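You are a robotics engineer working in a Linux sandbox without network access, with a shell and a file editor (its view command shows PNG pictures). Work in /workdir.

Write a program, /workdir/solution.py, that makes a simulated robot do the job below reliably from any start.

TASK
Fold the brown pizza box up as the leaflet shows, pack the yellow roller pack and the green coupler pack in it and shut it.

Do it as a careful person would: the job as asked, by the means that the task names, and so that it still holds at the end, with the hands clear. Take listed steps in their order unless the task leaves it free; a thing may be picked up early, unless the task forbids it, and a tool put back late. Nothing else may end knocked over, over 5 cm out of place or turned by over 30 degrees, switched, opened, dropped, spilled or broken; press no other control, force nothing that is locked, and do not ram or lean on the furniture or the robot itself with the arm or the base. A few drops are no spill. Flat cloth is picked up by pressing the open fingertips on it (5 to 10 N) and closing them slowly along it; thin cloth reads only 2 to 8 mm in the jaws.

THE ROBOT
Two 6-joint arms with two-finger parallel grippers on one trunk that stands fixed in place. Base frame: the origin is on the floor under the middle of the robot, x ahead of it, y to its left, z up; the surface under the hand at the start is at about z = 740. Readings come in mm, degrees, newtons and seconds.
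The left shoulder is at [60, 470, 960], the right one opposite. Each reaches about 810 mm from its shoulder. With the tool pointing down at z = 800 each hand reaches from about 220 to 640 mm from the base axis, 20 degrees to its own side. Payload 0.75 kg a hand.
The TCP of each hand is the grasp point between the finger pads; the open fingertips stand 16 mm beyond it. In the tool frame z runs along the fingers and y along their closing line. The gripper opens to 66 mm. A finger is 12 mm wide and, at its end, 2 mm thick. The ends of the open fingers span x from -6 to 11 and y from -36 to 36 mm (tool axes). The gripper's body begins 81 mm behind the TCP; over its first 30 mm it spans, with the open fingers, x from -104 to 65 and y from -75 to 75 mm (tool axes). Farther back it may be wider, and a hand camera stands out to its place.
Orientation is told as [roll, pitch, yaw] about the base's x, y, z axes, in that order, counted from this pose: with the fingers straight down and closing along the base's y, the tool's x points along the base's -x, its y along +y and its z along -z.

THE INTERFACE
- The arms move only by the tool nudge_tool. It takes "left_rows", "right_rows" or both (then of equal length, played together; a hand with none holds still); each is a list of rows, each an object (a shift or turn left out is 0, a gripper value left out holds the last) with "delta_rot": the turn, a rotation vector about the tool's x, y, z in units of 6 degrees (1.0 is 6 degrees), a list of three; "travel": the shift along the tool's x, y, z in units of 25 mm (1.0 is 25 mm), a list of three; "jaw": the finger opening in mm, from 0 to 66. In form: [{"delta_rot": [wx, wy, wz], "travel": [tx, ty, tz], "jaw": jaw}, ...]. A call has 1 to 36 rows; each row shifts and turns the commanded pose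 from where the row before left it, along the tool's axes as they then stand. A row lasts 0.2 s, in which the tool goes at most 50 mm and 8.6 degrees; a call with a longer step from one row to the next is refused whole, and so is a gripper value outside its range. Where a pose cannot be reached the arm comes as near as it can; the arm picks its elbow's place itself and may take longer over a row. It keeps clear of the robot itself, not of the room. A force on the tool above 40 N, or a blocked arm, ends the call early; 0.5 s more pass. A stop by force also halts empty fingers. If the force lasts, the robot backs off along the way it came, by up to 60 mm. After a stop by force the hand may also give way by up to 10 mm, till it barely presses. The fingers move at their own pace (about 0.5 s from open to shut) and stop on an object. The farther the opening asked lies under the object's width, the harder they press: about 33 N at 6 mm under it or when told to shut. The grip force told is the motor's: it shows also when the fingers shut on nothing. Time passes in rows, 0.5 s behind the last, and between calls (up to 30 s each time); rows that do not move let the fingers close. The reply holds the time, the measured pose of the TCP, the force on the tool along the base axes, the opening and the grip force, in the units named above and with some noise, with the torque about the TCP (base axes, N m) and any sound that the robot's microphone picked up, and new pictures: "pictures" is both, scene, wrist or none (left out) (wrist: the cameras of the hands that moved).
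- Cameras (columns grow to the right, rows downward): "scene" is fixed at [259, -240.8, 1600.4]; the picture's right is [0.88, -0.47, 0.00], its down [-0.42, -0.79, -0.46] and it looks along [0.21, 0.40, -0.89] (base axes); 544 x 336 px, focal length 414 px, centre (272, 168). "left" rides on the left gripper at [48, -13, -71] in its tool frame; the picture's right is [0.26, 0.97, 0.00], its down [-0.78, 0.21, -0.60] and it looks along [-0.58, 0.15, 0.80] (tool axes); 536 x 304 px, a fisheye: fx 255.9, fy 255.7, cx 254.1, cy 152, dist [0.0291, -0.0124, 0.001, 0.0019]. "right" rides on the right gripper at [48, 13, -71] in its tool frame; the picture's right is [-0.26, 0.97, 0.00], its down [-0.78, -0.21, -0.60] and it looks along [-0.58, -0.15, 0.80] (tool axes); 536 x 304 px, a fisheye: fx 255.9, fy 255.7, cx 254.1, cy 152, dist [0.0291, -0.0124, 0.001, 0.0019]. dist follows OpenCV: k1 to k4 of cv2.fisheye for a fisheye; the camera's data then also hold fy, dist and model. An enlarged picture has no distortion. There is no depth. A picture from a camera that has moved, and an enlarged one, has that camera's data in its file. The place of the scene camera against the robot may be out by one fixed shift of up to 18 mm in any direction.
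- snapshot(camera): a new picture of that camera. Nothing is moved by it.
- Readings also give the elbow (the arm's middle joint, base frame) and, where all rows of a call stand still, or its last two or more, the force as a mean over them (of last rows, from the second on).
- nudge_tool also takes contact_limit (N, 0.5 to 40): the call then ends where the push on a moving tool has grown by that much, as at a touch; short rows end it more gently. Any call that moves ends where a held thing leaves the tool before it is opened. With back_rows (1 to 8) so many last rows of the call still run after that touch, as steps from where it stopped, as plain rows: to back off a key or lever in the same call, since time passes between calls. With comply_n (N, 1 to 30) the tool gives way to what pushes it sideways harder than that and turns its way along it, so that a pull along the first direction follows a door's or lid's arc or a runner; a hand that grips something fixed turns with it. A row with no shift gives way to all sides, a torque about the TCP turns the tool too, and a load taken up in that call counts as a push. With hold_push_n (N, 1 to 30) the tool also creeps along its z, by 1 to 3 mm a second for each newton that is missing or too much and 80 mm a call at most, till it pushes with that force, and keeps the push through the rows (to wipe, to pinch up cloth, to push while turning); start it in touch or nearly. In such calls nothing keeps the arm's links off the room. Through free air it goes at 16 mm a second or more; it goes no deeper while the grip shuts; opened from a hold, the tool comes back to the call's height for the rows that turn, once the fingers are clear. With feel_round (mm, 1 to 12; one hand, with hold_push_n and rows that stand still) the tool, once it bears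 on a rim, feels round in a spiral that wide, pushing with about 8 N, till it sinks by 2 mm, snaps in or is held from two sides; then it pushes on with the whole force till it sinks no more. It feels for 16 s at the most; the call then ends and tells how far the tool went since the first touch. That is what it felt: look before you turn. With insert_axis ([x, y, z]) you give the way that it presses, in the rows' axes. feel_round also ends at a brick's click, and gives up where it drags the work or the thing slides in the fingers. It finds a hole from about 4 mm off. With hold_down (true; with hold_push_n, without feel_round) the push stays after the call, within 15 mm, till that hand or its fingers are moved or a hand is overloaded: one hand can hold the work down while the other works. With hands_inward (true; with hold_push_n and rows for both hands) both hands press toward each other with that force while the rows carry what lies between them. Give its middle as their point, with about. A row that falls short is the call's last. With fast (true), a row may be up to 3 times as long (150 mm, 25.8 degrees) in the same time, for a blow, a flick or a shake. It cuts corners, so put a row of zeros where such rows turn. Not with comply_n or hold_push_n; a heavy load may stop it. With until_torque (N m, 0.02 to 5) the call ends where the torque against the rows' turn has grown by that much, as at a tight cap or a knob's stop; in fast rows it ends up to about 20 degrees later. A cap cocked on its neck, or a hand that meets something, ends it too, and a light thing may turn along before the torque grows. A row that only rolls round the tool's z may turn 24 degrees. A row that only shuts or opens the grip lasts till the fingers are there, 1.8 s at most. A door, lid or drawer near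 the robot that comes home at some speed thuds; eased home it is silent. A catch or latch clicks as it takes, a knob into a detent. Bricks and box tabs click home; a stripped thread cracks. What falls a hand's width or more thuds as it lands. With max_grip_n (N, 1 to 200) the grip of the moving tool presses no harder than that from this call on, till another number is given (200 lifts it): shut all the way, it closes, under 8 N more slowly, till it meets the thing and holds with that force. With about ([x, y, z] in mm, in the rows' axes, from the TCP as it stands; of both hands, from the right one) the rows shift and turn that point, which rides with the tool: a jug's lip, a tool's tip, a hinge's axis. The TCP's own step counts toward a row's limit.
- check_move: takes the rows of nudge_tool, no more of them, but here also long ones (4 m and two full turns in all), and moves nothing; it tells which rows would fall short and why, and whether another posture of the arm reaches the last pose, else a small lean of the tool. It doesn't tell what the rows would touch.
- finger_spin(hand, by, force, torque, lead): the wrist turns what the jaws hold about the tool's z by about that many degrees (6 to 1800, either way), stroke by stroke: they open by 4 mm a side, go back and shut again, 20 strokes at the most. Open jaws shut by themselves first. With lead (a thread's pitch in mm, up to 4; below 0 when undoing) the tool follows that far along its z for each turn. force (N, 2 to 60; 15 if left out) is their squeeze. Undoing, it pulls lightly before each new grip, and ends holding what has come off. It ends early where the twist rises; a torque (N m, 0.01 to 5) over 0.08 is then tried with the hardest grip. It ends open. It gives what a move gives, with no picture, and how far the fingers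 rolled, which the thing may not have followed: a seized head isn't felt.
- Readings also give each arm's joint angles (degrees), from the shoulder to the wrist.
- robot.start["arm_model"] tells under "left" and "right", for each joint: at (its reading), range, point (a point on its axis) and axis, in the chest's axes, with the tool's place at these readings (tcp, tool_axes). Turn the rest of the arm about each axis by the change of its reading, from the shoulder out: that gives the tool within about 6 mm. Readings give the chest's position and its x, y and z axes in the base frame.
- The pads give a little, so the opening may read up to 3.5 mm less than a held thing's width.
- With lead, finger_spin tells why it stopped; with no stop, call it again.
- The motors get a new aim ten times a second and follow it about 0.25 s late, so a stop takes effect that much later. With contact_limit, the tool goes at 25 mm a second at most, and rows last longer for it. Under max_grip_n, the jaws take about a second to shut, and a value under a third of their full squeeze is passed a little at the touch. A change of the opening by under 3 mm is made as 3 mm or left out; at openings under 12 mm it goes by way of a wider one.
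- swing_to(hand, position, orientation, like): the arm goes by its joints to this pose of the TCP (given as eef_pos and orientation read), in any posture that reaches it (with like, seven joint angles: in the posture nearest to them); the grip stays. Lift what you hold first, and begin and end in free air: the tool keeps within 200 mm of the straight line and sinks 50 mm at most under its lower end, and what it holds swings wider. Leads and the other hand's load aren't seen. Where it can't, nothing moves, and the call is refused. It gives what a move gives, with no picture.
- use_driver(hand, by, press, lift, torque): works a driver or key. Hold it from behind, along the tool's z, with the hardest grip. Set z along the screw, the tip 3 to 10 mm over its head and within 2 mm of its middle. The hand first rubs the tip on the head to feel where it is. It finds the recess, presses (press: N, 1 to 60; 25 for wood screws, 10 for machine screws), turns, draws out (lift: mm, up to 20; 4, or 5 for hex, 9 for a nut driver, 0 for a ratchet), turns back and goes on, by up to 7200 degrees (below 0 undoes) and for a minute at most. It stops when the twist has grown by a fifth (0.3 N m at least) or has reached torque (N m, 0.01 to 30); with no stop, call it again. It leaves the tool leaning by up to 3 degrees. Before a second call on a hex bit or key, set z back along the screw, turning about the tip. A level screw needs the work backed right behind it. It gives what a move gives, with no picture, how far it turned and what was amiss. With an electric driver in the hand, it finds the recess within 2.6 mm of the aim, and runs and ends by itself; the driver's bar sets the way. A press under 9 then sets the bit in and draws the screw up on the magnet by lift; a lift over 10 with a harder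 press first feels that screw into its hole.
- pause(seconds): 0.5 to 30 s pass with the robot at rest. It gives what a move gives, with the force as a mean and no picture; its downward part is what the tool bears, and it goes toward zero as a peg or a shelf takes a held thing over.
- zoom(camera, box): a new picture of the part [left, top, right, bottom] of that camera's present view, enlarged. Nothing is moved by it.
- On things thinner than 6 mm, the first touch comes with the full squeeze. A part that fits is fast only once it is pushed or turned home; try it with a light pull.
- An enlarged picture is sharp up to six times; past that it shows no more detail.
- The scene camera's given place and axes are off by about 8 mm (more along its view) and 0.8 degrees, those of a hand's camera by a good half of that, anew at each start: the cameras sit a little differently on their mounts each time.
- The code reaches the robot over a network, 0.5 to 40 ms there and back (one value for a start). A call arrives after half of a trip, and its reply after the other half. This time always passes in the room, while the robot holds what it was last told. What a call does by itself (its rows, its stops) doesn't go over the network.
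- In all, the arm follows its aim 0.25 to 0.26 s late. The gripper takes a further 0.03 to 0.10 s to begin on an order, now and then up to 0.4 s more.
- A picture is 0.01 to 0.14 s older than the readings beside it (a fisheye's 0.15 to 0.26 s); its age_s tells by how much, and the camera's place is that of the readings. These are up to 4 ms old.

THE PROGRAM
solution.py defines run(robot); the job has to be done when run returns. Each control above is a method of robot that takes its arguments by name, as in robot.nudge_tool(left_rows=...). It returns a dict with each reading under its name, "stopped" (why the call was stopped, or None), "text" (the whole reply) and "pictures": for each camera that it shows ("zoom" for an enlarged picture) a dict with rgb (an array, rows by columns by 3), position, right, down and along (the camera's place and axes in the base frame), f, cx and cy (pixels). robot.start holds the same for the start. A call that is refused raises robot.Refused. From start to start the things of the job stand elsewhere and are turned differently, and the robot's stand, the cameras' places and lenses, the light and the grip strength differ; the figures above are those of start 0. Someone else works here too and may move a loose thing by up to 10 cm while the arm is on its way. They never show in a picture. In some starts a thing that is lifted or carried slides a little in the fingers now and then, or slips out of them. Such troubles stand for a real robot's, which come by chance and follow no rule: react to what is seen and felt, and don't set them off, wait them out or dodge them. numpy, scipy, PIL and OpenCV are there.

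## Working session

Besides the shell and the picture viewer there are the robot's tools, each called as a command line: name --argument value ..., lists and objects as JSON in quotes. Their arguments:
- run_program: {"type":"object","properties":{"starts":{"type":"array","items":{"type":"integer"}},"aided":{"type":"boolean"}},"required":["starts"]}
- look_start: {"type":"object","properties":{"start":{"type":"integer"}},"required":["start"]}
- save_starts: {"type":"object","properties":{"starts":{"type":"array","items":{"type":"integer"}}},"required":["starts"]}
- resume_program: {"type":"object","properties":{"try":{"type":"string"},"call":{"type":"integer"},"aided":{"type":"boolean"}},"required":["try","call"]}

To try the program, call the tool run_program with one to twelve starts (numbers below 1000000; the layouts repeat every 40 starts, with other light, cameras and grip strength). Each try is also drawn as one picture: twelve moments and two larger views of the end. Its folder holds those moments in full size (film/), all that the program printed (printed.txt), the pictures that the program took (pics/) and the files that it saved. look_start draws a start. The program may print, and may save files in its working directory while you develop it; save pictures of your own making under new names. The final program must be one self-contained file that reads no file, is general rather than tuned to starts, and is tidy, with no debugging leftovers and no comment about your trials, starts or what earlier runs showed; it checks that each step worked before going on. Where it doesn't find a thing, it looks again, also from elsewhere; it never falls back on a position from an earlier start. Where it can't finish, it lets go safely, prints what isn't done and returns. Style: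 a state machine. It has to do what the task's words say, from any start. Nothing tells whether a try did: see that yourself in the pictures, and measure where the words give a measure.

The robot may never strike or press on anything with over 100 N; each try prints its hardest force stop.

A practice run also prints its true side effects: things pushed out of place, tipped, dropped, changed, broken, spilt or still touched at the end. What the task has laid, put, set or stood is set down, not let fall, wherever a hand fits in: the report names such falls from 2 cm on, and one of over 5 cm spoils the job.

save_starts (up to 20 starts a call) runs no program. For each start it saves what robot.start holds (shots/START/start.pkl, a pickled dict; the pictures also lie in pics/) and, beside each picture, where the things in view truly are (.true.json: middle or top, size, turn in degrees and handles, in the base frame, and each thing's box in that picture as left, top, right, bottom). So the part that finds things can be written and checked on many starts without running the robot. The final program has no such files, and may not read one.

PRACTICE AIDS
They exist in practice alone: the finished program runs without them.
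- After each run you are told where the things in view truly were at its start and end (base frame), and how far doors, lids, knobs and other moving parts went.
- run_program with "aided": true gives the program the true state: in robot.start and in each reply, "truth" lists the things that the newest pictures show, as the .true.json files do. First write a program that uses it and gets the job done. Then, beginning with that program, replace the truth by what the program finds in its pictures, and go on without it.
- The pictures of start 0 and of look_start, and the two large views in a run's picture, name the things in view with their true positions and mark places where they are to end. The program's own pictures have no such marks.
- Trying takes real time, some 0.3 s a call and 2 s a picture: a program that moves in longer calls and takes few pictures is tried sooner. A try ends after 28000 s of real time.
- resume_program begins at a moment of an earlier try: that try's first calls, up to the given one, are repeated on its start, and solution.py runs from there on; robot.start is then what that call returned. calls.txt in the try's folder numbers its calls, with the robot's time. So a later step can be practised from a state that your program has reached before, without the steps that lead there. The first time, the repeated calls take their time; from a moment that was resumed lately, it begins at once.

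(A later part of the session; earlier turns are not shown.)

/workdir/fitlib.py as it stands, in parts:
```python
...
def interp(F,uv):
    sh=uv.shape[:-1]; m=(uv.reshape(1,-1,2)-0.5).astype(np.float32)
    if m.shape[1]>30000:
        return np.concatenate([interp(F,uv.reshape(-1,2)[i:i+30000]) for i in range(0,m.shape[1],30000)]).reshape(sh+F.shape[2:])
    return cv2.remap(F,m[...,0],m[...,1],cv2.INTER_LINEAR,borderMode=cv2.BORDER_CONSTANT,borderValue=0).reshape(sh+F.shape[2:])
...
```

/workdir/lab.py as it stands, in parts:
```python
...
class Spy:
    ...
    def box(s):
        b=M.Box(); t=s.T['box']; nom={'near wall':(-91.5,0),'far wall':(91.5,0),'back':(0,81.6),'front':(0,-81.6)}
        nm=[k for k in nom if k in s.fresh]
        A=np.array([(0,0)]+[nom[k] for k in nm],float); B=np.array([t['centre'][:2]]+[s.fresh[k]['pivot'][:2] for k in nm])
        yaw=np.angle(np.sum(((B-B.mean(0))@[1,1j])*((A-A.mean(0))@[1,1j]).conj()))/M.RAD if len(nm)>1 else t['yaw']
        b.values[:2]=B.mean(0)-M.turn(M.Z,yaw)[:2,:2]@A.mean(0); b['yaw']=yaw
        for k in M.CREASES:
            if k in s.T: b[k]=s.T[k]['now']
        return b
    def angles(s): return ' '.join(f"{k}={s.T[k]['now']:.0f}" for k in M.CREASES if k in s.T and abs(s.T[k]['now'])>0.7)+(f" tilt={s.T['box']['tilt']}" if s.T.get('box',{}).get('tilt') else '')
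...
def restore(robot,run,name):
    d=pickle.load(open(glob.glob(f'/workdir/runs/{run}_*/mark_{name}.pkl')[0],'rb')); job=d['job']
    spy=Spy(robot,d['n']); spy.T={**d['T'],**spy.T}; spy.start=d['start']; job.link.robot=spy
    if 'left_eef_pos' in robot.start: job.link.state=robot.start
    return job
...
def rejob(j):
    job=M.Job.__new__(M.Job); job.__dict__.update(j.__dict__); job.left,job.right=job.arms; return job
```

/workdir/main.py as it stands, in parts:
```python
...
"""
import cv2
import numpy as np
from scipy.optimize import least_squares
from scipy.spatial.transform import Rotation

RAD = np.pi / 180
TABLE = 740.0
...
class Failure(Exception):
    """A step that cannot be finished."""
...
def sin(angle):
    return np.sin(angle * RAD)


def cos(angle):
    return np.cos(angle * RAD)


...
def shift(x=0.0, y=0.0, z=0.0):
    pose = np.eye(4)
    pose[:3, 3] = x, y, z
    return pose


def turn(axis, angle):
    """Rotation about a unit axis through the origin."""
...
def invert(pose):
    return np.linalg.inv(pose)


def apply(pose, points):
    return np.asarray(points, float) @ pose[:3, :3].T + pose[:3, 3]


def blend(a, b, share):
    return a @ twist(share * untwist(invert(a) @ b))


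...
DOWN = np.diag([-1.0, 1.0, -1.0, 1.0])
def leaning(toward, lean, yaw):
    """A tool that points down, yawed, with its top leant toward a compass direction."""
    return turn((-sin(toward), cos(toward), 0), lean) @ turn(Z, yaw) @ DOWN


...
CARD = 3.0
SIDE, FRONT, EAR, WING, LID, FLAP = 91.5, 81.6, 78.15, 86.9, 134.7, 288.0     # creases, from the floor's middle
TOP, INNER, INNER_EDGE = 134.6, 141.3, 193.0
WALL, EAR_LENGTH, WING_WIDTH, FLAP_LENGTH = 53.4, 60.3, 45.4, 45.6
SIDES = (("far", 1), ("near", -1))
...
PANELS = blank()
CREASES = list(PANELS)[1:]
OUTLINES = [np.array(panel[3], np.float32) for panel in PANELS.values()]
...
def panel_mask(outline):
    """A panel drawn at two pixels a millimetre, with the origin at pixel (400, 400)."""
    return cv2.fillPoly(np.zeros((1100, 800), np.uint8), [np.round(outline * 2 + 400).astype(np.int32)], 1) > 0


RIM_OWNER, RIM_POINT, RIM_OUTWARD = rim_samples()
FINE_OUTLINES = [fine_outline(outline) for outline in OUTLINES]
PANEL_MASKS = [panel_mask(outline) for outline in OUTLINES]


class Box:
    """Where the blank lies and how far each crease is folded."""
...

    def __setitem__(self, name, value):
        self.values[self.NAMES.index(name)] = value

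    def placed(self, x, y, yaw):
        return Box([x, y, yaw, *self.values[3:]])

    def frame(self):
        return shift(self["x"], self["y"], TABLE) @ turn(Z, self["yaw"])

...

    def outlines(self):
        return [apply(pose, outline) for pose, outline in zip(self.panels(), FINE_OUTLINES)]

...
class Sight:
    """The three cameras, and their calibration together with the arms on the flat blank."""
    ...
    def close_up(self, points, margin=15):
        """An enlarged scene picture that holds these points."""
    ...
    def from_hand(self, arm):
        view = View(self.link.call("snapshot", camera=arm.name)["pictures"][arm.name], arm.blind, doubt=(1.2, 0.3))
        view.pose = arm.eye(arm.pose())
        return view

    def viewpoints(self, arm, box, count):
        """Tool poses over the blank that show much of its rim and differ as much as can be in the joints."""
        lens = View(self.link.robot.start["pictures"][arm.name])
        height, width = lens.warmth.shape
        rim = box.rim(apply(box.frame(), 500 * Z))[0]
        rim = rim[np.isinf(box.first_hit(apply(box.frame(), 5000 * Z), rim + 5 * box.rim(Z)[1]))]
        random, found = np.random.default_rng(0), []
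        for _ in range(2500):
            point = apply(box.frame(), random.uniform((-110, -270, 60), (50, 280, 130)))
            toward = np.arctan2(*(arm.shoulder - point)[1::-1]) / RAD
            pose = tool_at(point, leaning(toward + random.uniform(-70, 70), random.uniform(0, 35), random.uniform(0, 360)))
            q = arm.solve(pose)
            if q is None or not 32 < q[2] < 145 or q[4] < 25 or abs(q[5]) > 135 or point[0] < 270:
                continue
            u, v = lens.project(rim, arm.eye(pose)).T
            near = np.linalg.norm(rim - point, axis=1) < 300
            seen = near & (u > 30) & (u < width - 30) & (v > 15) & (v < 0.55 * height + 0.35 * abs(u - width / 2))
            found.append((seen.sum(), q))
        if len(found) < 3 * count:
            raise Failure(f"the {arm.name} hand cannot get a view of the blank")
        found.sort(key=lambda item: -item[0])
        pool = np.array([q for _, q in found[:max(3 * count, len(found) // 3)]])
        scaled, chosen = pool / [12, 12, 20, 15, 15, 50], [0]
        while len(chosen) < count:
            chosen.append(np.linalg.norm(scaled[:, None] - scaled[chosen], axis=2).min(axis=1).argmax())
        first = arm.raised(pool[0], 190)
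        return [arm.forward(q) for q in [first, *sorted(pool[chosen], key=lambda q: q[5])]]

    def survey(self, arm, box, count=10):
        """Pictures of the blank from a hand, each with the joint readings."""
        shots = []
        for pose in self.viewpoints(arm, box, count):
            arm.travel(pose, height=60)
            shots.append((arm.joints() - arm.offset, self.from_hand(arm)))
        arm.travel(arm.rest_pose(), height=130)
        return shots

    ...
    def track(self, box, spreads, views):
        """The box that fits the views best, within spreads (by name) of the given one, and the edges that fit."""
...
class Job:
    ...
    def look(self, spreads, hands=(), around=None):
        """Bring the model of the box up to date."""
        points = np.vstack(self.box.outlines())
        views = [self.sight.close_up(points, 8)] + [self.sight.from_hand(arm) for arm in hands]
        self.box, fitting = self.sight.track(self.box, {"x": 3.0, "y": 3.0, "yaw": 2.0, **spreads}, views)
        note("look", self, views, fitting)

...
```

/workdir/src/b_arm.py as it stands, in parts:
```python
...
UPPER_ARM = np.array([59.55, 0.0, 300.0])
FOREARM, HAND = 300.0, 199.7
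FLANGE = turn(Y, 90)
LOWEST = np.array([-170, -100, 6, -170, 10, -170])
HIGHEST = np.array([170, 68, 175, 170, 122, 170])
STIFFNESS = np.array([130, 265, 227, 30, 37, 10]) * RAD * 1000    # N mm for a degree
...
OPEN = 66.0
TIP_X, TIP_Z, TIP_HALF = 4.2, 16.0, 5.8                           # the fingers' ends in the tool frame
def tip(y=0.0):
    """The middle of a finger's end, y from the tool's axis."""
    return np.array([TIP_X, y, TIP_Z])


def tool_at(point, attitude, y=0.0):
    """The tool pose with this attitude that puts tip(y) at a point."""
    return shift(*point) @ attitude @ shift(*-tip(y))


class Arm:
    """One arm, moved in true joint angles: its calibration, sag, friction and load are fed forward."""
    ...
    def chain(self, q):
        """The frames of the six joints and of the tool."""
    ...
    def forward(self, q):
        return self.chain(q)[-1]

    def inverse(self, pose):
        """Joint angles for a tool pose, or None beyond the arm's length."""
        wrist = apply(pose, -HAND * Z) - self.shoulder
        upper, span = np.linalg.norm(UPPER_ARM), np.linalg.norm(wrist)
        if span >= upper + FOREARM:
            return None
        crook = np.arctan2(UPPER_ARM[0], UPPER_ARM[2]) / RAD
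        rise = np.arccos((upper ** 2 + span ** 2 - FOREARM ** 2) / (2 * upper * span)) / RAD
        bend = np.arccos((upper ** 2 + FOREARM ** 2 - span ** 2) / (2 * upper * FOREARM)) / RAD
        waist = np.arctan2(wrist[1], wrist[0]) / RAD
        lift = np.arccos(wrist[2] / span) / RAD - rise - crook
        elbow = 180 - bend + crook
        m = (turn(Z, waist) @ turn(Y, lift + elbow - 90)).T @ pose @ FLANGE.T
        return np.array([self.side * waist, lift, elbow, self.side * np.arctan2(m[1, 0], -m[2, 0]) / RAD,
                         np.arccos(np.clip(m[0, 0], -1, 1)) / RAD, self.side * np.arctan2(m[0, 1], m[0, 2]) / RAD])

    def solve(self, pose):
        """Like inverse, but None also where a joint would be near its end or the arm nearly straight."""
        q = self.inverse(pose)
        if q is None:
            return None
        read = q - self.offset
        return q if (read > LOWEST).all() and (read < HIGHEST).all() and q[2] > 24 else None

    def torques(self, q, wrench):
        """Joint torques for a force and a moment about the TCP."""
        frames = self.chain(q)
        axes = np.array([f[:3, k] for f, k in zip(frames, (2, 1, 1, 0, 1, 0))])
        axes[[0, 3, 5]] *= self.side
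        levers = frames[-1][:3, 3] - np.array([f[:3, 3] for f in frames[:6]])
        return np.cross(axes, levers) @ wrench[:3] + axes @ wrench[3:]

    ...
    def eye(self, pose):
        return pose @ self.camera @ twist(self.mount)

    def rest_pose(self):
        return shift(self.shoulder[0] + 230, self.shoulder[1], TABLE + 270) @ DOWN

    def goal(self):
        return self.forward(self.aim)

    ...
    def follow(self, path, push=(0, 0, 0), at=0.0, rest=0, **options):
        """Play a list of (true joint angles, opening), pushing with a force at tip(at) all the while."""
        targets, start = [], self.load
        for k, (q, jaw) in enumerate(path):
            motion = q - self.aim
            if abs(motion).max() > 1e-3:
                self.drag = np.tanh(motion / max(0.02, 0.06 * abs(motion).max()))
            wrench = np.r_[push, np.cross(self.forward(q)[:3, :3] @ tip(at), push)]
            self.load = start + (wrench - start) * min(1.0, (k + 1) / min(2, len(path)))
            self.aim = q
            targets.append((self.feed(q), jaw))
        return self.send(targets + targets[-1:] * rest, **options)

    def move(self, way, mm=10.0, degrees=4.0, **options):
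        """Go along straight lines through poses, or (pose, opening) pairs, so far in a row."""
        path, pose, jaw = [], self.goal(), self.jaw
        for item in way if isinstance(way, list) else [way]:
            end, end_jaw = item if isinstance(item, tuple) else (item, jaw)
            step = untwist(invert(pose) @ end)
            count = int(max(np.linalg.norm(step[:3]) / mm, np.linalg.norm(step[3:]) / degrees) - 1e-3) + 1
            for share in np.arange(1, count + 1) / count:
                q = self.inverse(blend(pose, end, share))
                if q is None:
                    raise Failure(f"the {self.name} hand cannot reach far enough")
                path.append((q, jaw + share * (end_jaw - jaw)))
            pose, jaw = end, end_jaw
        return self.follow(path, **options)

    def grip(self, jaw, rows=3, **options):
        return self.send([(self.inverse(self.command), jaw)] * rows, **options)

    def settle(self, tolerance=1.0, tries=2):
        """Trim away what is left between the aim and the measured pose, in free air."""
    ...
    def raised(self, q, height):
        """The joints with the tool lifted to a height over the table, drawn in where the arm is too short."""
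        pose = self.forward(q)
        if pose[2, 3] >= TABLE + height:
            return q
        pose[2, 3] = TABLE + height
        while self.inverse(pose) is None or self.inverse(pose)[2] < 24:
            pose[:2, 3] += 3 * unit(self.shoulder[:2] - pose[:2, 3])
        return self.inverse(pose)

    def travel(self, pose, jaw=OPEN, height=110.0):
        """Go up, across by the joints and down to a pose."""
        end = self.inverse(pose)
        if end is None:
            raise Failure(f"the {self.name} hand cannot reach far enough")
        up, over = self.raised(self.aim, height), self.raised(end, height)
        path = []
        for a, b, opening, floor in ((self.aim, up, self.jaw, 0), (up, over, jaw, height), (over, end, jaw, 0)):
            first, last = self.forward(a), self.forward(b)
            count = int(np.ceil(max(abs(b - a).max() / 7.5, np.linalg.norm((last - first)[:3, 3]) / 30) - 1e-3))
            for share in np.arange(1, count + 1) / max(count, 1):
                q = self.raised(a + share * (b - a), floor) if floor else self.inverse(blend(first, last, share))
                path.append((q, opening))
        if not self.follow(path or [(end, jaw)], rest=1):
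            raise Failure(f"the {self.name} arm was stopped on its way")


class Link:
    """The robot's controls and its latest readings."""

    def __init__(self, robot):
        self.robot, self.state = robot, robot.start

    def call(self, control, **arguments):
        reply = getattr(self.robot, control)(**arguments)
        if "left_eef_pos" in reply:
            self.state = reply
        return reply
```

```bash
cd /workdir; cp -r src src_old; python3 - <<'EOF'
import re
p='src/b_arm.py'; s=open(p).read()
a=s.index('    def inverse(self, pose):'); b=s.index('    def torques(self')
s=s[:a]+'''    def inverse(self, poses):
        """Joint angles for one or many tool poses; not a number beyond the arm's length."""
        wrist = poses[..., :3, 3] - HAND * poses[..., :3, 2] - self.shoulder
        upper, span = np.linalg.norm(UPPER_ARM), np.linalg.norm(wrist, axis=-1)
        span = np.where((span < upper + FOREARM) & (span > 50), span, np.nan)
        crook = np.arctan2(UPPER_ARM[0], UPPER_ARM[2]) / RAD
        rise = np.arccos((upper ** 2 + span ** 2 - FOREARM ** 2) / (2 * upper * span)) / RAD
        bend = np.arccos((upper ** 2 + FOREARM ** 2 - span ** 2) / (2 * upper * FOREARM)) / RAD
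        waist = np.arctan2(wrist[..., 1], wrist[..., 0]) / RAD
        lift = np.arccos(wrist[..., 2] / span) / RAD - rise - crook
        elbow = 180 - bend + crook
        pitch = lift + elbow - 90
        along = np.stack([cos(waist) * cos(pitch), sin(waist) * cos(pitch), -sin(pitch)], axis=-1)
        across = np.stack([-sin(waist), cos(waist), 0 * waist], axis=-1)
        m = np.stack([along, across, np.cross(along, across)], axis=-2) @ poses[..., :3, :3]
        return np.stack([self.side * waist, lift, elbow, self.side * np.arctan2(m[..., 1, 2], -m[..., 2, 2]) / RAD,
                         np.arccos(np.clip(m[..., 0, 2], -1, 1)) / RAD,
                         self.side * np.arctan2(m[..., 0, 1], -m[..., 0, 0]) / RAD], axis=-1)

    def strain(self, poses):
        """How awkward each series of tool poses is; infinite where the arm cannot go through it."""
        q = self.inverse(poses) - self.offset
        possible = ((q > LOWEST) & (q < HIGHEST)).all(axis=(-2, -1))
        possible &= (abs(np.diff(q, axis=-2)) < 110).all(axis=(-2, -1))
        excess = np.maximum(0, np.maximum(EASY_LOW - q, q - EASY_HIGH)).sum(axis=-1).max(axis=-1)
        return np.where(possible, excess, np.inf)

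'''+s[b:]
s=s.replace('''LOWEST = np.array([-170, -100, 6, -170, 10, -170])
HIGHEST = np.array([170, 68, 175, 170, 122, 170])''','''LOWEST = np.array([-170, -95, 26, -165, 18, -168])
HIGHEST = np.array([170, 67, 162, 165, 120, 168])
EASY_LOW = np.array([-170, -60, 52, -120, 33, -145])
EASY_HIGH = np.array([170, 60, 140, 120, 105, 145])''')
s=s.replace('while self.inverse(pose) is None or self.inverse(pose)[2] < 24:','while not self.inverse(pose)[2] > 24:')
s=s.replace('''                if q is None:
                    raise Failure(f"the {self.name} hand cannot reach far enough")
                path.append''','''                path.append''')
s=s.replace('''        targets, start = [], self.load
''','''        if not np.isfinite([q for q, _ in path]).all():
            raise Failure(f"the {self.name} hand cannot reach far enough")
        targets, start = [], self.load
''')
a=s.index('    def travel(self'); b=s.index('class Link:')
s=s[:a]+'''    def route(self, start, end, height):
        """Joint angles for each row of a way up to a height, across by the joints and down."""
        up, over = self.raised(start, height), self.raised(end, height)
        path = []
        for a, b, floor in ((start, up, 0), (up, over, height), (over, end, 0)):
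            first, last = self.forward(a), self.forward(b)
            count = int(np.ceil(max(abs(b - a).max() / 7.5, np.linalg.norm((last - first)[:3, 3]) / 30) - 1e-3))
            for share in np.arange(1, count + 1) / max(count, 1):
                path.append(self.raised(a + share * (b - a), floor) if floor else self.inverse(blend(first, last, share)))
        return path or [end]

    def travel(self, path, jaw=OPEN):
        if not self.follow([(q, jaw) for q in path], rest=1):
            raise Failure(f"the {self.name} arm was stopped on its way")

    def go(self, pose, height):
        self.travel(self.route(self.aim, self.inverse(pose), height))


'''+s[b:]
open(p,'w').write(s)

p='src/e_sight.py'; s=open(p).read()
s=s.replace('''            q = arm.solve(pose)
            if q is None or not 32 < q[2] < 145 or q[4] < 25 or abs(q[5]) > 135 or point[0] < 270:''','''            q = arm.inverse(pose)
            if not (32 < q[2] < 145 and 25 < q[4] < 115 and abs(q[5]) < 135 and q[1] < 66 and point[0] > 270):''')
s=s.replace('arm.travel(pose, height=60)','arm.go(pose, 60)').replace('arm.travel(arm.rest_pose(), height=130)','arm.go(arm.rest_pose(), 130)')
open(p,'w').write(s)

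p='src/c_card.py'; s=open(p).read()
s=s.replace('''RIM_OWNER, RIM_POINT''','''def face_samples(number):
    """Points all over a panel, its rim included."""
    grid = np.mgrid[-144:145:9, -198:340:9, 0:1].reshape(3, -1).T
    inside = PANEL_MASKS[number][grid[:, 1] * 2 + 400, grid[:, 0] * 2 + 400]
    return np.vstack([grid[inside], RIM_POINT[RIM_OWNER == number], FINE_OUTLINES[number]])


RIM_OWNER, RIM_POINT''',1)
s=s.replace('''PANEL_MASKS = [panel_mask(outline) for outline in OUTLINES]
''','''PANEL_MASKS = [panel_mask(outline) for outline in OUTLINES]
FACES = {name: face_samples(number) for number, name in enumerate(PANELS)}
FACE_OWNER = np.repeat(list(FACES), [len(face) for face in FACES.values()])
''')
a=s.index('    def frame(self):'); b=s.index('    def outlines(self):')
s=s[:a]+'''    def folded(self, angles):
        return Box([angles.get(name, value) for name, value in zip(self.NAMES, self.values)])

    def frame(self):
        return shift(self["x"], self["y"], TABLE) @ turn(Z, self["yaw"])

    @cached_property
    def local(self):
        """For each panel, the pose in the box frame that takes its flat outline to the middle of its thickness."""
        poses = {"floor": shift(z=CARD / 2)}
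        for name, angle in zip(CREASES, self.values[3:]):
            parent, outward, distance, _ = PANELS[name]
            fold = turn((outward[1], -outward[0], 0), angle)
            fold[:3, 3] = distance * (outward - fold[:3, :3] @ outward)
            poses[name] = poses[parent] @ fold
        return poses

    @cached_property
    def cloud(self):
        """Points all over the card, in the box frame."""
        return np.vstack([apply(self.local[name], face) for name, face in FACES.items()])

    def panels(self):
        return self.frame() @ np.array(list(self.local.values()))

'''+s[b:]
s=s.replace('''    def __setitem__(self, name, value):
        self.values[self.NAMES.index(name)] = value

''','')
open(p,'w').write(s)
p='src/a_geom.py'; s=open(p).read()
s=s.replace('import cv2\n','from functools import cached_property\nfrom itertools import combinations, product\n\nimport cv2\n').replace('from scipy.spatial.transform','from scipy.spatial import ConvexHull\nfrom scipy.spatial.transform')
open(p,'w').write(s)
p='lab.py'; s=open(p).read()
s=s.replace("b['yaw']=yaw","b.values[2]=yaw").replace("if k in s.T: b[k]=s.T[k]['now']","if k in s.T: b.values[b.NAMES.index(k)]=s.T[k]['now']")
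open(p,'w').write(s)
EOF
cat > src/f_moves.py <<'EOF'


# ---------------------------------------------------------------- the hand's shape

def block(xs, ys, zs):
    return np.array(list(product(xs, ys, zs)), float)


def faces(corners):
    return np.unique(ConvexHull(corners).equations.round(4), axis=0)


FINGER = np.vstack([block((-1.6, 10), (0, 2), (TIP_Z,)), block((-27, 27), (6.5, 30), (-59,)),
                    block((-27, 27), (8, 42), (-81,))])
BODY = [block((-28, 28), (-52, 52), (-81, -130)), block((-104, -28), (-24, 24), (-95, -135)),
        block((28, 65), (-30, 30), (-60, -100)), block((-40, 40), (-35, 35), (-130, -240))]
FINGER_FACES, BODY_FACES = faces(FINGER), [faces(part) for part in BODY]
BODY_POINTS = np.unique([(a + b) / 2 for part in BODY for a, b in product(part, part) if (a != b).sum() < 2], axis=0)


def outside(planes, points):
    """About how far points are from a convex solid."""
    return (points @ planes[:, :3].T + planes[:, 3]).max(axis=-1)


def from_fingers(points, gap):
    return outside(FINGER_FACES, np.stack([points[..., 0], abs(points[..., 1]) - gap / 2, points[..., 2]], axis=-1))


def from_body(points):
    return np.min([outside(planes, points) for planes in BODY_FACES], axis=0)


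def hand_points(gap):
    finger = np.vstack([FINGER, (FINGER[:4] + FINGER[4:8]) / 2]) + Y * gap / 2
    return np.vstack([BODY_POINTS, finger, finger * [1, -1, 1]])


def standing(point, attitude, y=0.0):
    """The tool pose in which the lower corner of tip(y) is at the height of a point, and its middle over it."""
    return tool_at(np.asarray(point) + Z * TIP_HALF * abs(attitude[2, 0]), attitude, y)


def touching(box, panel, spot, attitude, gap, y):
    """The tool pose in which the finger at y just touches a panel's outer face, with its end over a spot."""
    pose = box.local[panel]
    normal = -pose[:3, 2]
    across = abs(normal @ attitude[:3, 0]) * TIP_HALF + CARD / 2
    start = tool_at(apply(pose, spot) + across * normal, attitude, y)
    face = apply(invert(start) @ pose, FACES[panel] - Z * CARD / 2)
    backs = np.arange(0.0, 45, 1.5)
    points = face - backs[:, None, None] * (normal @ attitude[:3, :3])
    inside = (from_fingers(points, gap) < 0) & (points[..., 1] * y >= 0)
    back = backs[inside.any(axis=1)].max(initial=-1.0) + 1.0
    return shift(*back * normal) @ start, back


# ---------------------------------------------------------------- moves, in the box frame

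def shapes(box, creases, stations, size):
    """The box at small steps along stations, each a row of angles for some creases."""
    rows = [np.array(stations[0], float)]
    for station in stations[1:]:
        start = rows[-1]
        count = max(1, int(np.ceil(abs(station - start).sum() / size)))
        rows += [start + (station - start) * (k + 1) / count for k in range(count)]
    return [box.folded(dict(zip(creases, row))) for row in rows]


class Move:
    """One way for a hand to do something: keys of (tool pose, opening, shape of the box), the first in free air."""

    touches = ()        # the panels that the fingers may touch
    footing = ()        # points that have to be over the table
    pushes = None       # a point and a direction, where the move pushes the blank along the table
    cost = 0.0

    def __init__(self, keys):
        self.keys = keys

    @cached_property
    def checks(self):
        return self.keys[:2] + self.keys[:1:-max(1, len(self.keys) // 6)][::-1]

    @cached_property
    def poses(self):
        return np.array([pose for pose, _, _ in self.checks])

    @cached_property
    def points(self):
        return np.vstack([apply(pose, hand_points(gap)) for pose, gap, _ in self.checks])

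    @cached_property
    def crowding(self):
        """A cost for coming near the table, or near card that is not to be touched."""
        least = min(apply(pose, BODY_POINTS)[:, 2].min() for pose in self.poses) - 6
        for pose, gap, box in self.checks:
            raised = box.cloud[:, 2] > 6
            points = apply(invert(pose), box.cloud[raised])
            others = points[~np.isin(FACE_OWNER[raised], self.touches)]
            least = min(least, from_body(points).min(initial=99) - 2, from_fingers(others, gap).min(initial=99))
        return 2 * max(0.0, 13 - least) if least > 3 else np.inf


class Prop(Move):
    """Both open fingertips pressed on the floor, to hold the blank or to slide it."""

    def __init__(self, box, x, y, heading, lean):
        self.spot = np.array([x, y, CARD])
        attitude = turn(Z, heading) @ turn(Y, lean) @ DOWN
        self.footing = [self.spot + s * attitude[:3, 1] * OPEN / 2 for s in (-1, 1)]
        self.cost = abs(lean) / 12
        super().__init__([(standing(self.spot + height * Z, attitude), OPEN, box) for height in (70, 1)])

    @classmethod
    def all(cls, box):
        props = [cls(box, *choice) for choice in
                 product((-40, 0, 40), (-55, -25, 25, 55), range(0, 360, 30), (0, 18, -18, 32, -32))]
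        return [prop for prop in props if (np.abs(prop.footing)[:, :2] < (SIDE - 10, FRONT - 8)).all()]


class Lift(Move):
    """The outer pad takes a lying panel by its edge and raises it, with the chain of panels that it ends.

    With one corner of the fingertip pressed against the edge, the finger rocks over onto its other corner.
    That lifts the edge by a few millimetres, enough for the second corner to turn in under it.
    """

    GAP, SQUEEZED, ROLL, YAW, BIAS = 24.0, 46.0, -8.0, 10.0, 16.0

    def __init__(self, chain, edge, depth, way, along, rock, flip):
        outward = PANELS[chain[-1]][1]
        axis = np.cross(outward, Z)
        self.flip, self.touches = flip, chain

        def attitude(lean, yaw):
            heading = np.arctan2(-outward[0], outward[1]) / RAD + 90 * (1 - flip) + yaw
            return turn(axis, self.ROLL) @ turn(outward, lean) @ turn(Z, heading) @ DOWN

        def under_edge(box):
            slope = sum(box[name] for name in chain)
            corner = apply(box.local[chain[-1]], edge * outward + along * abs(axis) - Z * CARD / 2)
            pad = max(slope, 77)
            point = corner - np.interp(slope, (0, 77), (4, depth)) * (cos(pad) * outward + sin(pad) * Z)
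            point[2] = max(point[2], 0)
            return point, self.BIAS * max(0, 1 - slope / 55)

        start, _ = under_edge(way[0])
        self.lying = start[2] < 5
        self.outward, self.pushes = outward, (start, outward)
        yaw, rocked = self.YAW * np.sign(rock), attitude(rock, 0)
        if self.lying:
            start[2] = 0
            self.footing = [start - 2 * outward, start + 14 * outward]
            down = standing(start + 7 * outward, attitude(0, yaw), flip * OPEN / 2)
            pivot = start - (self.BIAS - (self.SQUEEZED - self.GAP) / 2) * outward
            self.rocking = [standing(pivot, attitude(*turns), flip * self.SQUEEZED / 2)
                            for turns in ((0, yaw), (rock / 2, yaw), (rock, yaw), (rock, 0))]
        else:
            down = standing(start + 12 * outward, rocked, flip * OPEN / 2)
        keys = [(shift(*10 * outward + 60 * Z) @ down, OPEN, way[0]), (down, OPEN, way[0])]
        for box in way:
            point, bias = under_edge(box)
            keys.append((standing(point - bias * outward, rocked, flip * self.GAP / 2), self.GAP, box))
        super().__init__(keys)


class Sweep(Move):
    """The shut fingertips push a standing panel round."""

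    def __init__(self, panel, spot, way, attitude):
        self.touches = (panel,)
        touches = [touching(box, panel, spot, attitude, 0.0, 0.0) for box in way]
        beside = shift(*-12 * way[0].local[panel][:3, 2]) @ touches[0][0]
        self.cost = max(back for _, back in touches) / 3
        super().__init__([(shift(z=55) @ beside, 0.0, way[0]), (beside, 0.0, way[0])]
                         + [(pose, 0.0, box) for (pose, _), box in zip(touches, way)])


class Curl(Move):
    """The inner finger folds a panel over and down, till the jaws pinch it against the wall that it hangs from."""

    def __init__(self, chain, spot, way, lean, flip):
        wall, panel = chain[0], chain[-1]
        self.touches = chain
        outward = PANELS[wall][1]
        upright = way[-1].local[wall] @ turn(np.cross(outward, Z), -90)
        upright[:3, 3] = 0
        heading = np.arctan2(-outward[0], outward[1]) / RAD + 90 * (1 - flip)
        attitude = upright @ turn(outward, lean) @ turn(Z, heading) @ DOWN
        keys = []
        for box in way:
            pose, _ = touching(box, panel, spot, attitude, OPEN, -flip * OPEN / 2)
            end = apply(pose, tip(-flip * OPEN / 2))
            span = apply(invert(way[-1].local[wall]), end)[2] + CARD / 2
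            folded = sum(box[name] for name in chain[1:])
            gap = min(OPEN, abs(span) + np.interp(folded, (70, 105, 140), (60, 16, 0)))
            keys.append((tool_at(end, attitude, -flip * gap / 2), gap, box))
        beside = shift(*-12 * way[0].local[panel][:3, 2]) @ keys[0][0]
        super().__init__([(beside @ shift(z=-45), OPEN, way[0]), (beside, OPEN, way[0])] + keys)


class Carry(Move):
    """The jaws grip a panel by its faces and take it along."""

    def __init__(self, panel, spot, heading, flip, way, touches=()):
        self.touches = (panel, *touches)
        inward = -apply(turn(Z, heading), X)
        grasp = np.eye(4)
        grasp[:3, :3] = np.c_[np.cross(flip * Z, inward), flip * Z, inward]
        grasp = tool_at(spot, grasp)
        first = way[0].local[panel] @ grasp
        super().__init__([(first @ shift(z=-55), 36.0, way[0]), (first, 36.0, way[0])]
                         + [(box.local[panel] @ grasp, CARD, box) for box in way])
EOF
cat > src/g_job.py <<'EOF'


# ---------------------------------------------------------------- the room

class Room:
    """How high things stand around the work, and where the table is, on a grid."""

    CELL, CORNER, SIZE = 10.0, np.array([-100.0, -800.0]), (110, 180)

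    def __init__(self):
        self.x, self.y = self.CORNER[:, None, None] + (np.indices(self.SIZE) + 0.5) * self.CELL
        self.table = self.x > 255
        self.floor_things = np.zeros(self.SIZE, bool)
        self.heights = np.where(self.x < 190, 110.0, -99.0)

    def at(self, grid, points):
        cells = np.clip((points[..., :2] - self.CORNER) / self.CELL, 0, np.array(self.SIZE) - 1).astype(int)
        return grid[cells[..., 0], cells[..., 1]]

    def hits(self, points):
        return (points[..., 2] - TABLE < self.at(self.heights, points)).any(axis=-1)


def frames_of(places):
    return np.array([shift(x, y, TABLE) @ turn(Z, yaw) for x, y, yaw in places])


def carried(frames, points):
    """Points of the box frame in each of many frames."""
    return np.asarray(points) @ frames[:, :3, :3].swapaxes(1, 2) + frames[:, None, :3, 3]


# ---------------------------------------------------------------- the job

def note(*words):
    pass


def overfold(angle):
    """How far a crease has to be held for a while, so that it springs back to an angle."""
    return (angle + 4.5) / 0.63


def springs_to(angle):
    return max(0.0, 0.63 * angle - 4.5)


class Job:
    def __init__(self, robot):
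        self.link = Link(robot)
        self.arms = [Arm(self.link, name) for name in ("left", "right")]
        self.sight = Sight(self.link, self.arms)
        self.room = Room()
        self.box = None

    def other(self, arm):
        return self.arms[arm is self.arms[0]]

    # ------------------------------------------------------------ planning

    def rate(self, arm, moves, frames):
        """The cost of each move for an arm, with the box in each of some frames."""
        costs = np.full((len(frames), len(moves)), np.inf)
        for k, move in enumerate(moves):
            cost = arm.strain(frames[:, None] @ move.poses)
            able = np.flatnonzero(np.isfinite(cost))
            if len(able) and np.isfinite(move.crowding):
                free = ~self.room.hits(carried(frames[able], move.points[move.points[:, 2] < 330]))
                if len(move.footing):
                    free &= self.room.at(self.room.table, carried(frames[able], move.footing)).all(axis=1)
                costs[able[free], k] = cost[able[free]] + move.crowding + move.cost
        return costs

    @staticmethod
    def pairing(work, hold, side):
        """The cost of a move and a hold together; side is 1 if the left hand works."""
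        pose, gap, box = hold.keys[-1]
        points = apply(invert(pose), np.vstack([work.points] + [
            shape.cloud[np.isin(FACE_OWNER, work.touches)][::3] for _, _, shape in work.checks[2:]]))
        apart = min(from_body(points).min(), from_fingers(points, gap).min())
        wrists = apply(work.poses, -HAND * Z) if False else work.poses[:, :3, 3] - HAND * work.poses[:, :3, 2]
        crossing = (side * (wrists - apply(pose, -HAND * Z))[:, 1]).min()
        if apart < 12 or crossing < 20:
            return np.inf
        lever = abs(np.cross(work.pushes[0] - hold.spot, work.pushes[1])[2]) if work.pushes else 0.0
        return max(0, 35 - apart) + max(0, 120 - crossing) / 8 + lever / 8

    def places(self):
        """Where the box may be slid to, nearest first, and the cost of taking it there."""
        here = self.box.values[:3]
        grid = np.array(list(product(np.arange(260, 521, 15), np.arange(-60, 261, 15), np.arange(-40, 41, 10))), float)
        costs = 8 + np.linalg.norm((grid - here) * (1, 1, 3), axis=1) / 20
        order = np.argsort(costs)
        return np.vstack([here, grid[order]]), np.r_[0, costs[order]]

    def plan(self, works, holds, patience=0.0):
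        """The best place for the box, arm, move and hold; patience favours leaving the box where it is."""
        places, detours = self.places()
        detours[1:] += patience
        best, pairs = (np.inf,), {}
        for first, last in zip([0, *range(1, len(places), 250)], [*range(1, len(places), 250), len(places)]):
            if detours[first] >= best[0]:
                break
            frames = frames_of(places[first:last])
            for arm in self.arms:
                work_costs = self.rate(arm, works, frames) + detours[first:last, None]
                open_places = np.flatnonzero(work_costs.min(axis=1) < best[0])
                if not len(open_places):
                    continue
                work_costs = work_costs[open_places]
                hold_costs = self.rate(self.other(arm), holds, frames[open_places])
                totals = (work_costs[:, :, None] + hold_costs[:, None, :]) if holds else work_costs[:, :, None]
                bounds = totals.min(axis=0)
                for w, h in zip(*np.unravel_index(np.argsort(bounds, axis=None), bounds.shape)):
                    if bounds[w, h] >= best[0]:
                        break
                    if (arm, w, h) not in pairs:
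                        pairs[arm, w, h] = self.pairing(works[w], holds[h], -arm.side) if holds else 0.0
                    if bounds[w, h] + pairs[arm, w, h] < best[0]:
                        place = places[first + open_places[totals[:, w, h].argmin()]]
                        best = (bounds[w, h] + pairs[arm, w, h], place, arm, works[w], holds[h] if holds else None)
        note("plan", self, best)
        if not np.isfinite(best[0]):
            raise Failure("the hands cannot reach it")
        return best[1:]

    def clearance(self, arm, path, gap):
        """How near a hand comes to the box, the other hand and the room along a path of joint angles."""
        other = self.other(arm)
        cloud = self.box.cloud[self.box.cloud[:, 2] > 6]
        things = np.vstack([apply(self.box.frame(), cloud), apply(other.goal(), hand_points(other.jaw))])
        least = np.inf
        for pose in map(arm.forward, path):
            points = apply(invert(pose), things)
            least = min(least, from_body(points).min(), from_fingers(points, gap).min())
            hand = apply(pose, hand_points(gap))
            if self.room.hits(hand) or hand[:, 2].min() < TABLE + 5:
                least = min(least, 0.0)
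        return least

    def travel(self, arm, pose, gap=OPEN):
        """Take a hand to a pose by the lowest way that keeps clear of everything."""
        end, rest = arm.inverse(pose), arm.inverse(arm.rest_pose())
        if not np.isfinite(end).all():
            raise Failure(f"the {arm.name} hand cannot reach far enough")
        widest, tried = max(gap, arm.jaw), []
        wanted = min(25.0, self.clearance(arm, [arm.aim, end], widest) - 2)
        for stops, height in product(([end], [rest, end]), (100, 160, 230, 300)):
            path = [q for a, b in zip([arm.aim, *stops], stops) for q in arm.route(a, b, height)]
            if np.isfinite(path).all():
                tried.append((self.clearance(arm, path, widest), path))
                if tried[-1][0] >= wanted:
                    break
        arm.travel(max(tried, key=lambda item: item[0])[1], gap)

    # ------------------------------------------------------------ looking

    def look(self, spreads={}, hands=()):
        """Bring the model of the box up to date."""
        points = np.vstack(self.box.outlines())
        views = [self.sight.close_up(points, 8)] + [self.sight.from_hand(arm) for arm in hands]
        self.box, fitting = self.sight.track(self.box, {"x": 3.0, "y": 3.0, "yaw": 2.0, **spreads}, views)
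        note("look", self, views, fitting)

    # ------------------------------------------------------------ doing

    def way(self, keys):
        frame = self.box.frame()
        return [(frame @ pose, gap) for pose, gap, _ in keys]

    def approach(self, arm, move):
        self.travel(arm, *self.way(move.keys)[0])

    def press(self, arm, prop, push=20.0):
        self.approach(arm, prop)
        pose, _ = self.way(prop.keys)[1]
        arm.move(shift(z=10) @ pose, mm=20)
        arm.settle()
        arm.move(pose, mm=4)
        arm.move(pose, push=-push * Z, rest=1)

    def lift_off(self, arm):
        arm.move(arm.goal())
        arm.move([shift(z=height) @ arm.goal() for height in (8, 16, 70)], mm=18)

    def park(self, arm):
        self.travel(arm, arm.rest_pose())

    def slide(self, place):
        frames = frames_of([self.box.values[:3], (self.box.values[:3] + place) / 2, place])
        props = Prop.all(self.box)
        costs = np.array([self.rate(arm, props, frames).max(axis=0) for arm in self.arms])
        costs += [np.linalg.norm(prop.spot) / 30 for prop in props]
        a, k = np.unravel_index(costs.argmin(), costs.shape)
        if not np.isfinite(costs[a, k]):
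            raise Failure("the blank cannot be slid to where the hands reach it")
        arm, (pose, _, _) = self.arms[a], props[k].keys[-1]
        self.press(arm, props[k], 12)
        arm.move([frame @ pose for frame in frames], mm=8, degrees=2.5, push=-12 * Z, rest=1)
        self.box = self.box.placed(*place)
        self.lift_off(arm)
        self.park(arm)

    def lift(self, arm, move, dwell):
        self.approach(arm, move)
        way, at = self.way(move.keys), move.flip * OPEN / 2
        frame = self.box.frame()
        if move.lying:
            arm.move(shift(z=10) @ way[1][0], mm=20)
            arm.settle()
            arm.move(way[1], mm=4)
            arm.move(way[1], push=-9 * Z, at=at, rest=1)
            note("down", self, arm)
            level = shift(z=np.clip((apply(arm.pose(), tip(at)) - apply(arm.goal(), tip(at)))[2] + 0.5, -6, 4))
            arm.move(level @ way[1][0], push=-4 * Z, at=at)
            arm.grip(move.GAP, rows=5, max_grip_n=4)
            note("edge", self, arm)
            arm.move([level @ frame @ pose for pose in move.rocking], degrees=2.5, push=-3 * Z, at=at)
            note("rocked", self, arm)
            way = [(level @ pose, gap) for pose, gap in way[:4]] + way[4:]
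        else:
            arm.move(way[1], mm=12)
            arm.settle()
            arm.grip(move.GAP, rows=3, max_grip_n=4)
        for part in np.array_split(np.arange(2, len(way)), STEPS[0]):
            arm.move([way[k] for k in part], mm=6)
            note("lifting", self, arm, {n: round(move.keys[part[-1]][2][n]) for n in move.touches})
        self.link.call("pause", seconds=dwell)

    def give_back(self, arm, move, count):
        """Follow a panel back as it springs, so many keys."""
        arm.move(self.way(move.keys)[:-count - 2:-1], mm=12, degrees=6, max_grip_n=200)


STEPS = [1]
EOF
sed -i 's/        wrists = apply(work.poses, -HAND \* Z) if False else /        wrists = /' src/g_job.py
python3 build.py; cat > t9.py <<'EOF'
import time
from lab import *
from main import *
class R: start={}; Refused=Exception
job=rejob(restore(R,'020','slid')); job.room=Room()
L,Rr=job.arms
q=np.array([20,10,80,30,60,-40.]); print(L.inverse(L.forward(q)),Rr.inverse(Rr.forward(q)))
import lab
def nt(tag,job,*a):
    if tag=='plan':
        b=a[0]; print(' plan',round(b[0],1),*([b[1],b[2].name,getattr(b[3],'tag',None),'crowd',b[3].crowding,'hold',b[4].spot if b[4] else None,b[4].cost*12 if b[4] else None] if len(b)>1 else []))
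M.note=nt
def tagd(cls,fixed,choices,f=lambda *c:c):
    out=[]
    for c in choices: m=cls(*fixed,*f(*c)); m.tag=c; out.append(m)
    return out
def go(name,works,after):
    t=time.time(); print(name,len(works))
    try: place,arm,w,h=job.plan(works,Prop.all(job.box)); job.box=job.box.placed(*place)
    except Failure as e: print('  ',e, min(w.crowding for w in works))
    job.box=job.box.folded(after); print('   time',round(time.time()-t,1))
job.box=Box().placed(403,128,-2)
for side in ('far','near'):
    c=side+' wall'; way=shapes(job.box,[c],[[0],[143]],6)
    go(c,tagd(Lift,([c],SIDE+WALL,14,way),product((-55,-20,20,55),(-28,28),(-1,1))),{c:85})
for end,e in (('front',-1),('back',1)):
  for side,s in SIDES:
    c=f'{side} {end} ear'; way=shapes(job.box,[c],[[0],[135]],15)
    atts=[(0,0,y) for y in range(0,360,45)]+list(product(range(0,360,45),(15,30),range(0,360,45)))
    go(c,tagd(Sweep,(c,np.array([s*(SIDE+31),e*(EAR+38),0]),way),atts,lambda *c:[leaning(*c)]),{c:82})
ch=['front','top','inner']
way=shapes(job.box,ch,[(0,0,0),(15,10,10),(45,20,17),(88,33,27),(90,50,50)],8)
go('front',tagd(Lift,(ch,INNER_EDGE,22,way),product((-15,15),(-28,28),(-1,1))),dict(front=52,top=27,inner=27))
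way=shapes(job.box,ch,[(52,27,27),(88,38,38),(90,65,65),(90,90,90)],12)
go('curl',tagd(Curl,(ch,np.array([0,-INNER-30,0]),way),product((0,-15,15,-28,28),(-1,1))),dict(front=90,top=90,inner=90,**{'far front ear':90,'near front ear':90}))
ch=['back','lid','flap']
way=shapes(job.box,ch,[(0,0,0),(6,4,25),(35,18,30)],4)
go('lid lift',tagd(Lift,(ch,FLAP+FLAP_LENGTH,22,way),product((-35,0,35),(-28,28),(-1,1))),dict(back=17,lid=7,flap=14))
way=shapes(job.box,ch,[(17,7,14),(90,5,10)],8)
go('back',tagd(Carry,('flap',),product((-30,0,30),(60,90,120),(-1,1)),lambda x,h,f:(np.array([x,FLAP+25,0]),h,f,way)),dict(back=52))
for side,s in SIDES:
    c=side+' wing'; way=shapes(job.box,[c],[[0],[135]],12)
    go(c,tagd(Carry,(c,),product((20,30,40,55),(-1,1)),lambda t,f:(np.array([s*(WING+27),252,0]),90-s*t,f,way)),{c:80})
ways={b:shapes(job.box,ch,[(52,7,14),(b,0,115)],12) for b in (30,42)}
go('flap',tagd(Carry,('flap',),product((-30,0,30),(70,90,110),(-1,1),ways),lambda x,h,f,b:(np.array([x,FLAP+27,0]),h,f,ways[b])),dict(flap=68))
way=shapes(job.box,['lid','flap'],[(7,68),(7,170)],12)
go('flap curl',tagd(Curl,(['lid','flap'],np.array([0,FLAP+27,0]),way),product((0,-15,15,-28,28),(-1,1))),dict(flap=100))
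EOF
python3 t9.py
```

```text
[ 20.  10.  80.  30.  60. -40.] [ 20.  10.  80.  30.  60. -40.]
far wall 16
 plan 17.7 [365. 135.  10.] left (-20, -28, -1) crowd 0.0 hold [-40. -55.   3.] 32.0
   time 4.9
near wall 16
 plan 36.5 [395. 135.  30.] right (-20, -28, -1) crowd 0.0 hold [ 0. 25.  3.] 32.0
   time 12.7
far front ear 136
 plan 15.1 [365. 120.   0.] right (270, 30, 0) crowd 0.0 hold [ 0. 55.  3.] 0.0
   time 6.8
near front ear 136
 plan 2.3 [365. 120.   0.] right (225, 15, 135) crowd 0.0 hold [ 0. 55.  3.] 0.0
   time 1.0
far back ear 136
 plan 12.9 [350. 105.   0.] left (90, 30, 0) crowd 0.0 hold [  0. -25.   3.] 18.0
   time 3.7
near back ear 136
 plan 15.8 [335.  75. -20.] left (90, 30, 0) crowd 0.0 hold [  0. -25.   3.] 18.0
   time 11.3
front 8
 plan 41.0 [350.  75. -10.] right (-15, 28, -1) crowd 0.0 hold [ 0. 25.  3.] 32.0
   time 6.6
curl 10
 plan 26.0 [350.  75. -10.] right (15, -1) crowd 0.0 hold [ 0. 25.  3.] 32.0
   time 7.4
lid lift 12
 plan 7.1 [350.  75. -10.] left (0, 28, 1) crowd 0.0 hold [  0. -25.   3.] 18.0
   time 0.4
back 18
 plan 10.4 [350.  75. -10.] left (0, 90, -1) crowd 0.0 hold [  0. -25.   3.] 18.0
   time 1.1
far wing 8
 plan 29.2 [305.  30.  20.] left (55, -1) crowd 11.587067987658827 hold [ 0. 25.  3.] 32.0
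   time 2.7
near wing 8
 plan 15.7 [305.  30.  20.] left (55, 1) crowd 11.587063568500128 hold [ 0. 25.  3.] 32.0
   time 0.8
flap 36
 plan 1.6 [305.  30.  20.] left (-30, 110, 1, 30) crowd 0.0 hold [ 0. 25.  3.] 18.0
   time 1.0
flap curl 10
 plan 0.0 [305.  30.  20.] left (15, 1) crowd 0.0 hold [  0. -25.   3.] 0.0
   time 0.7
```

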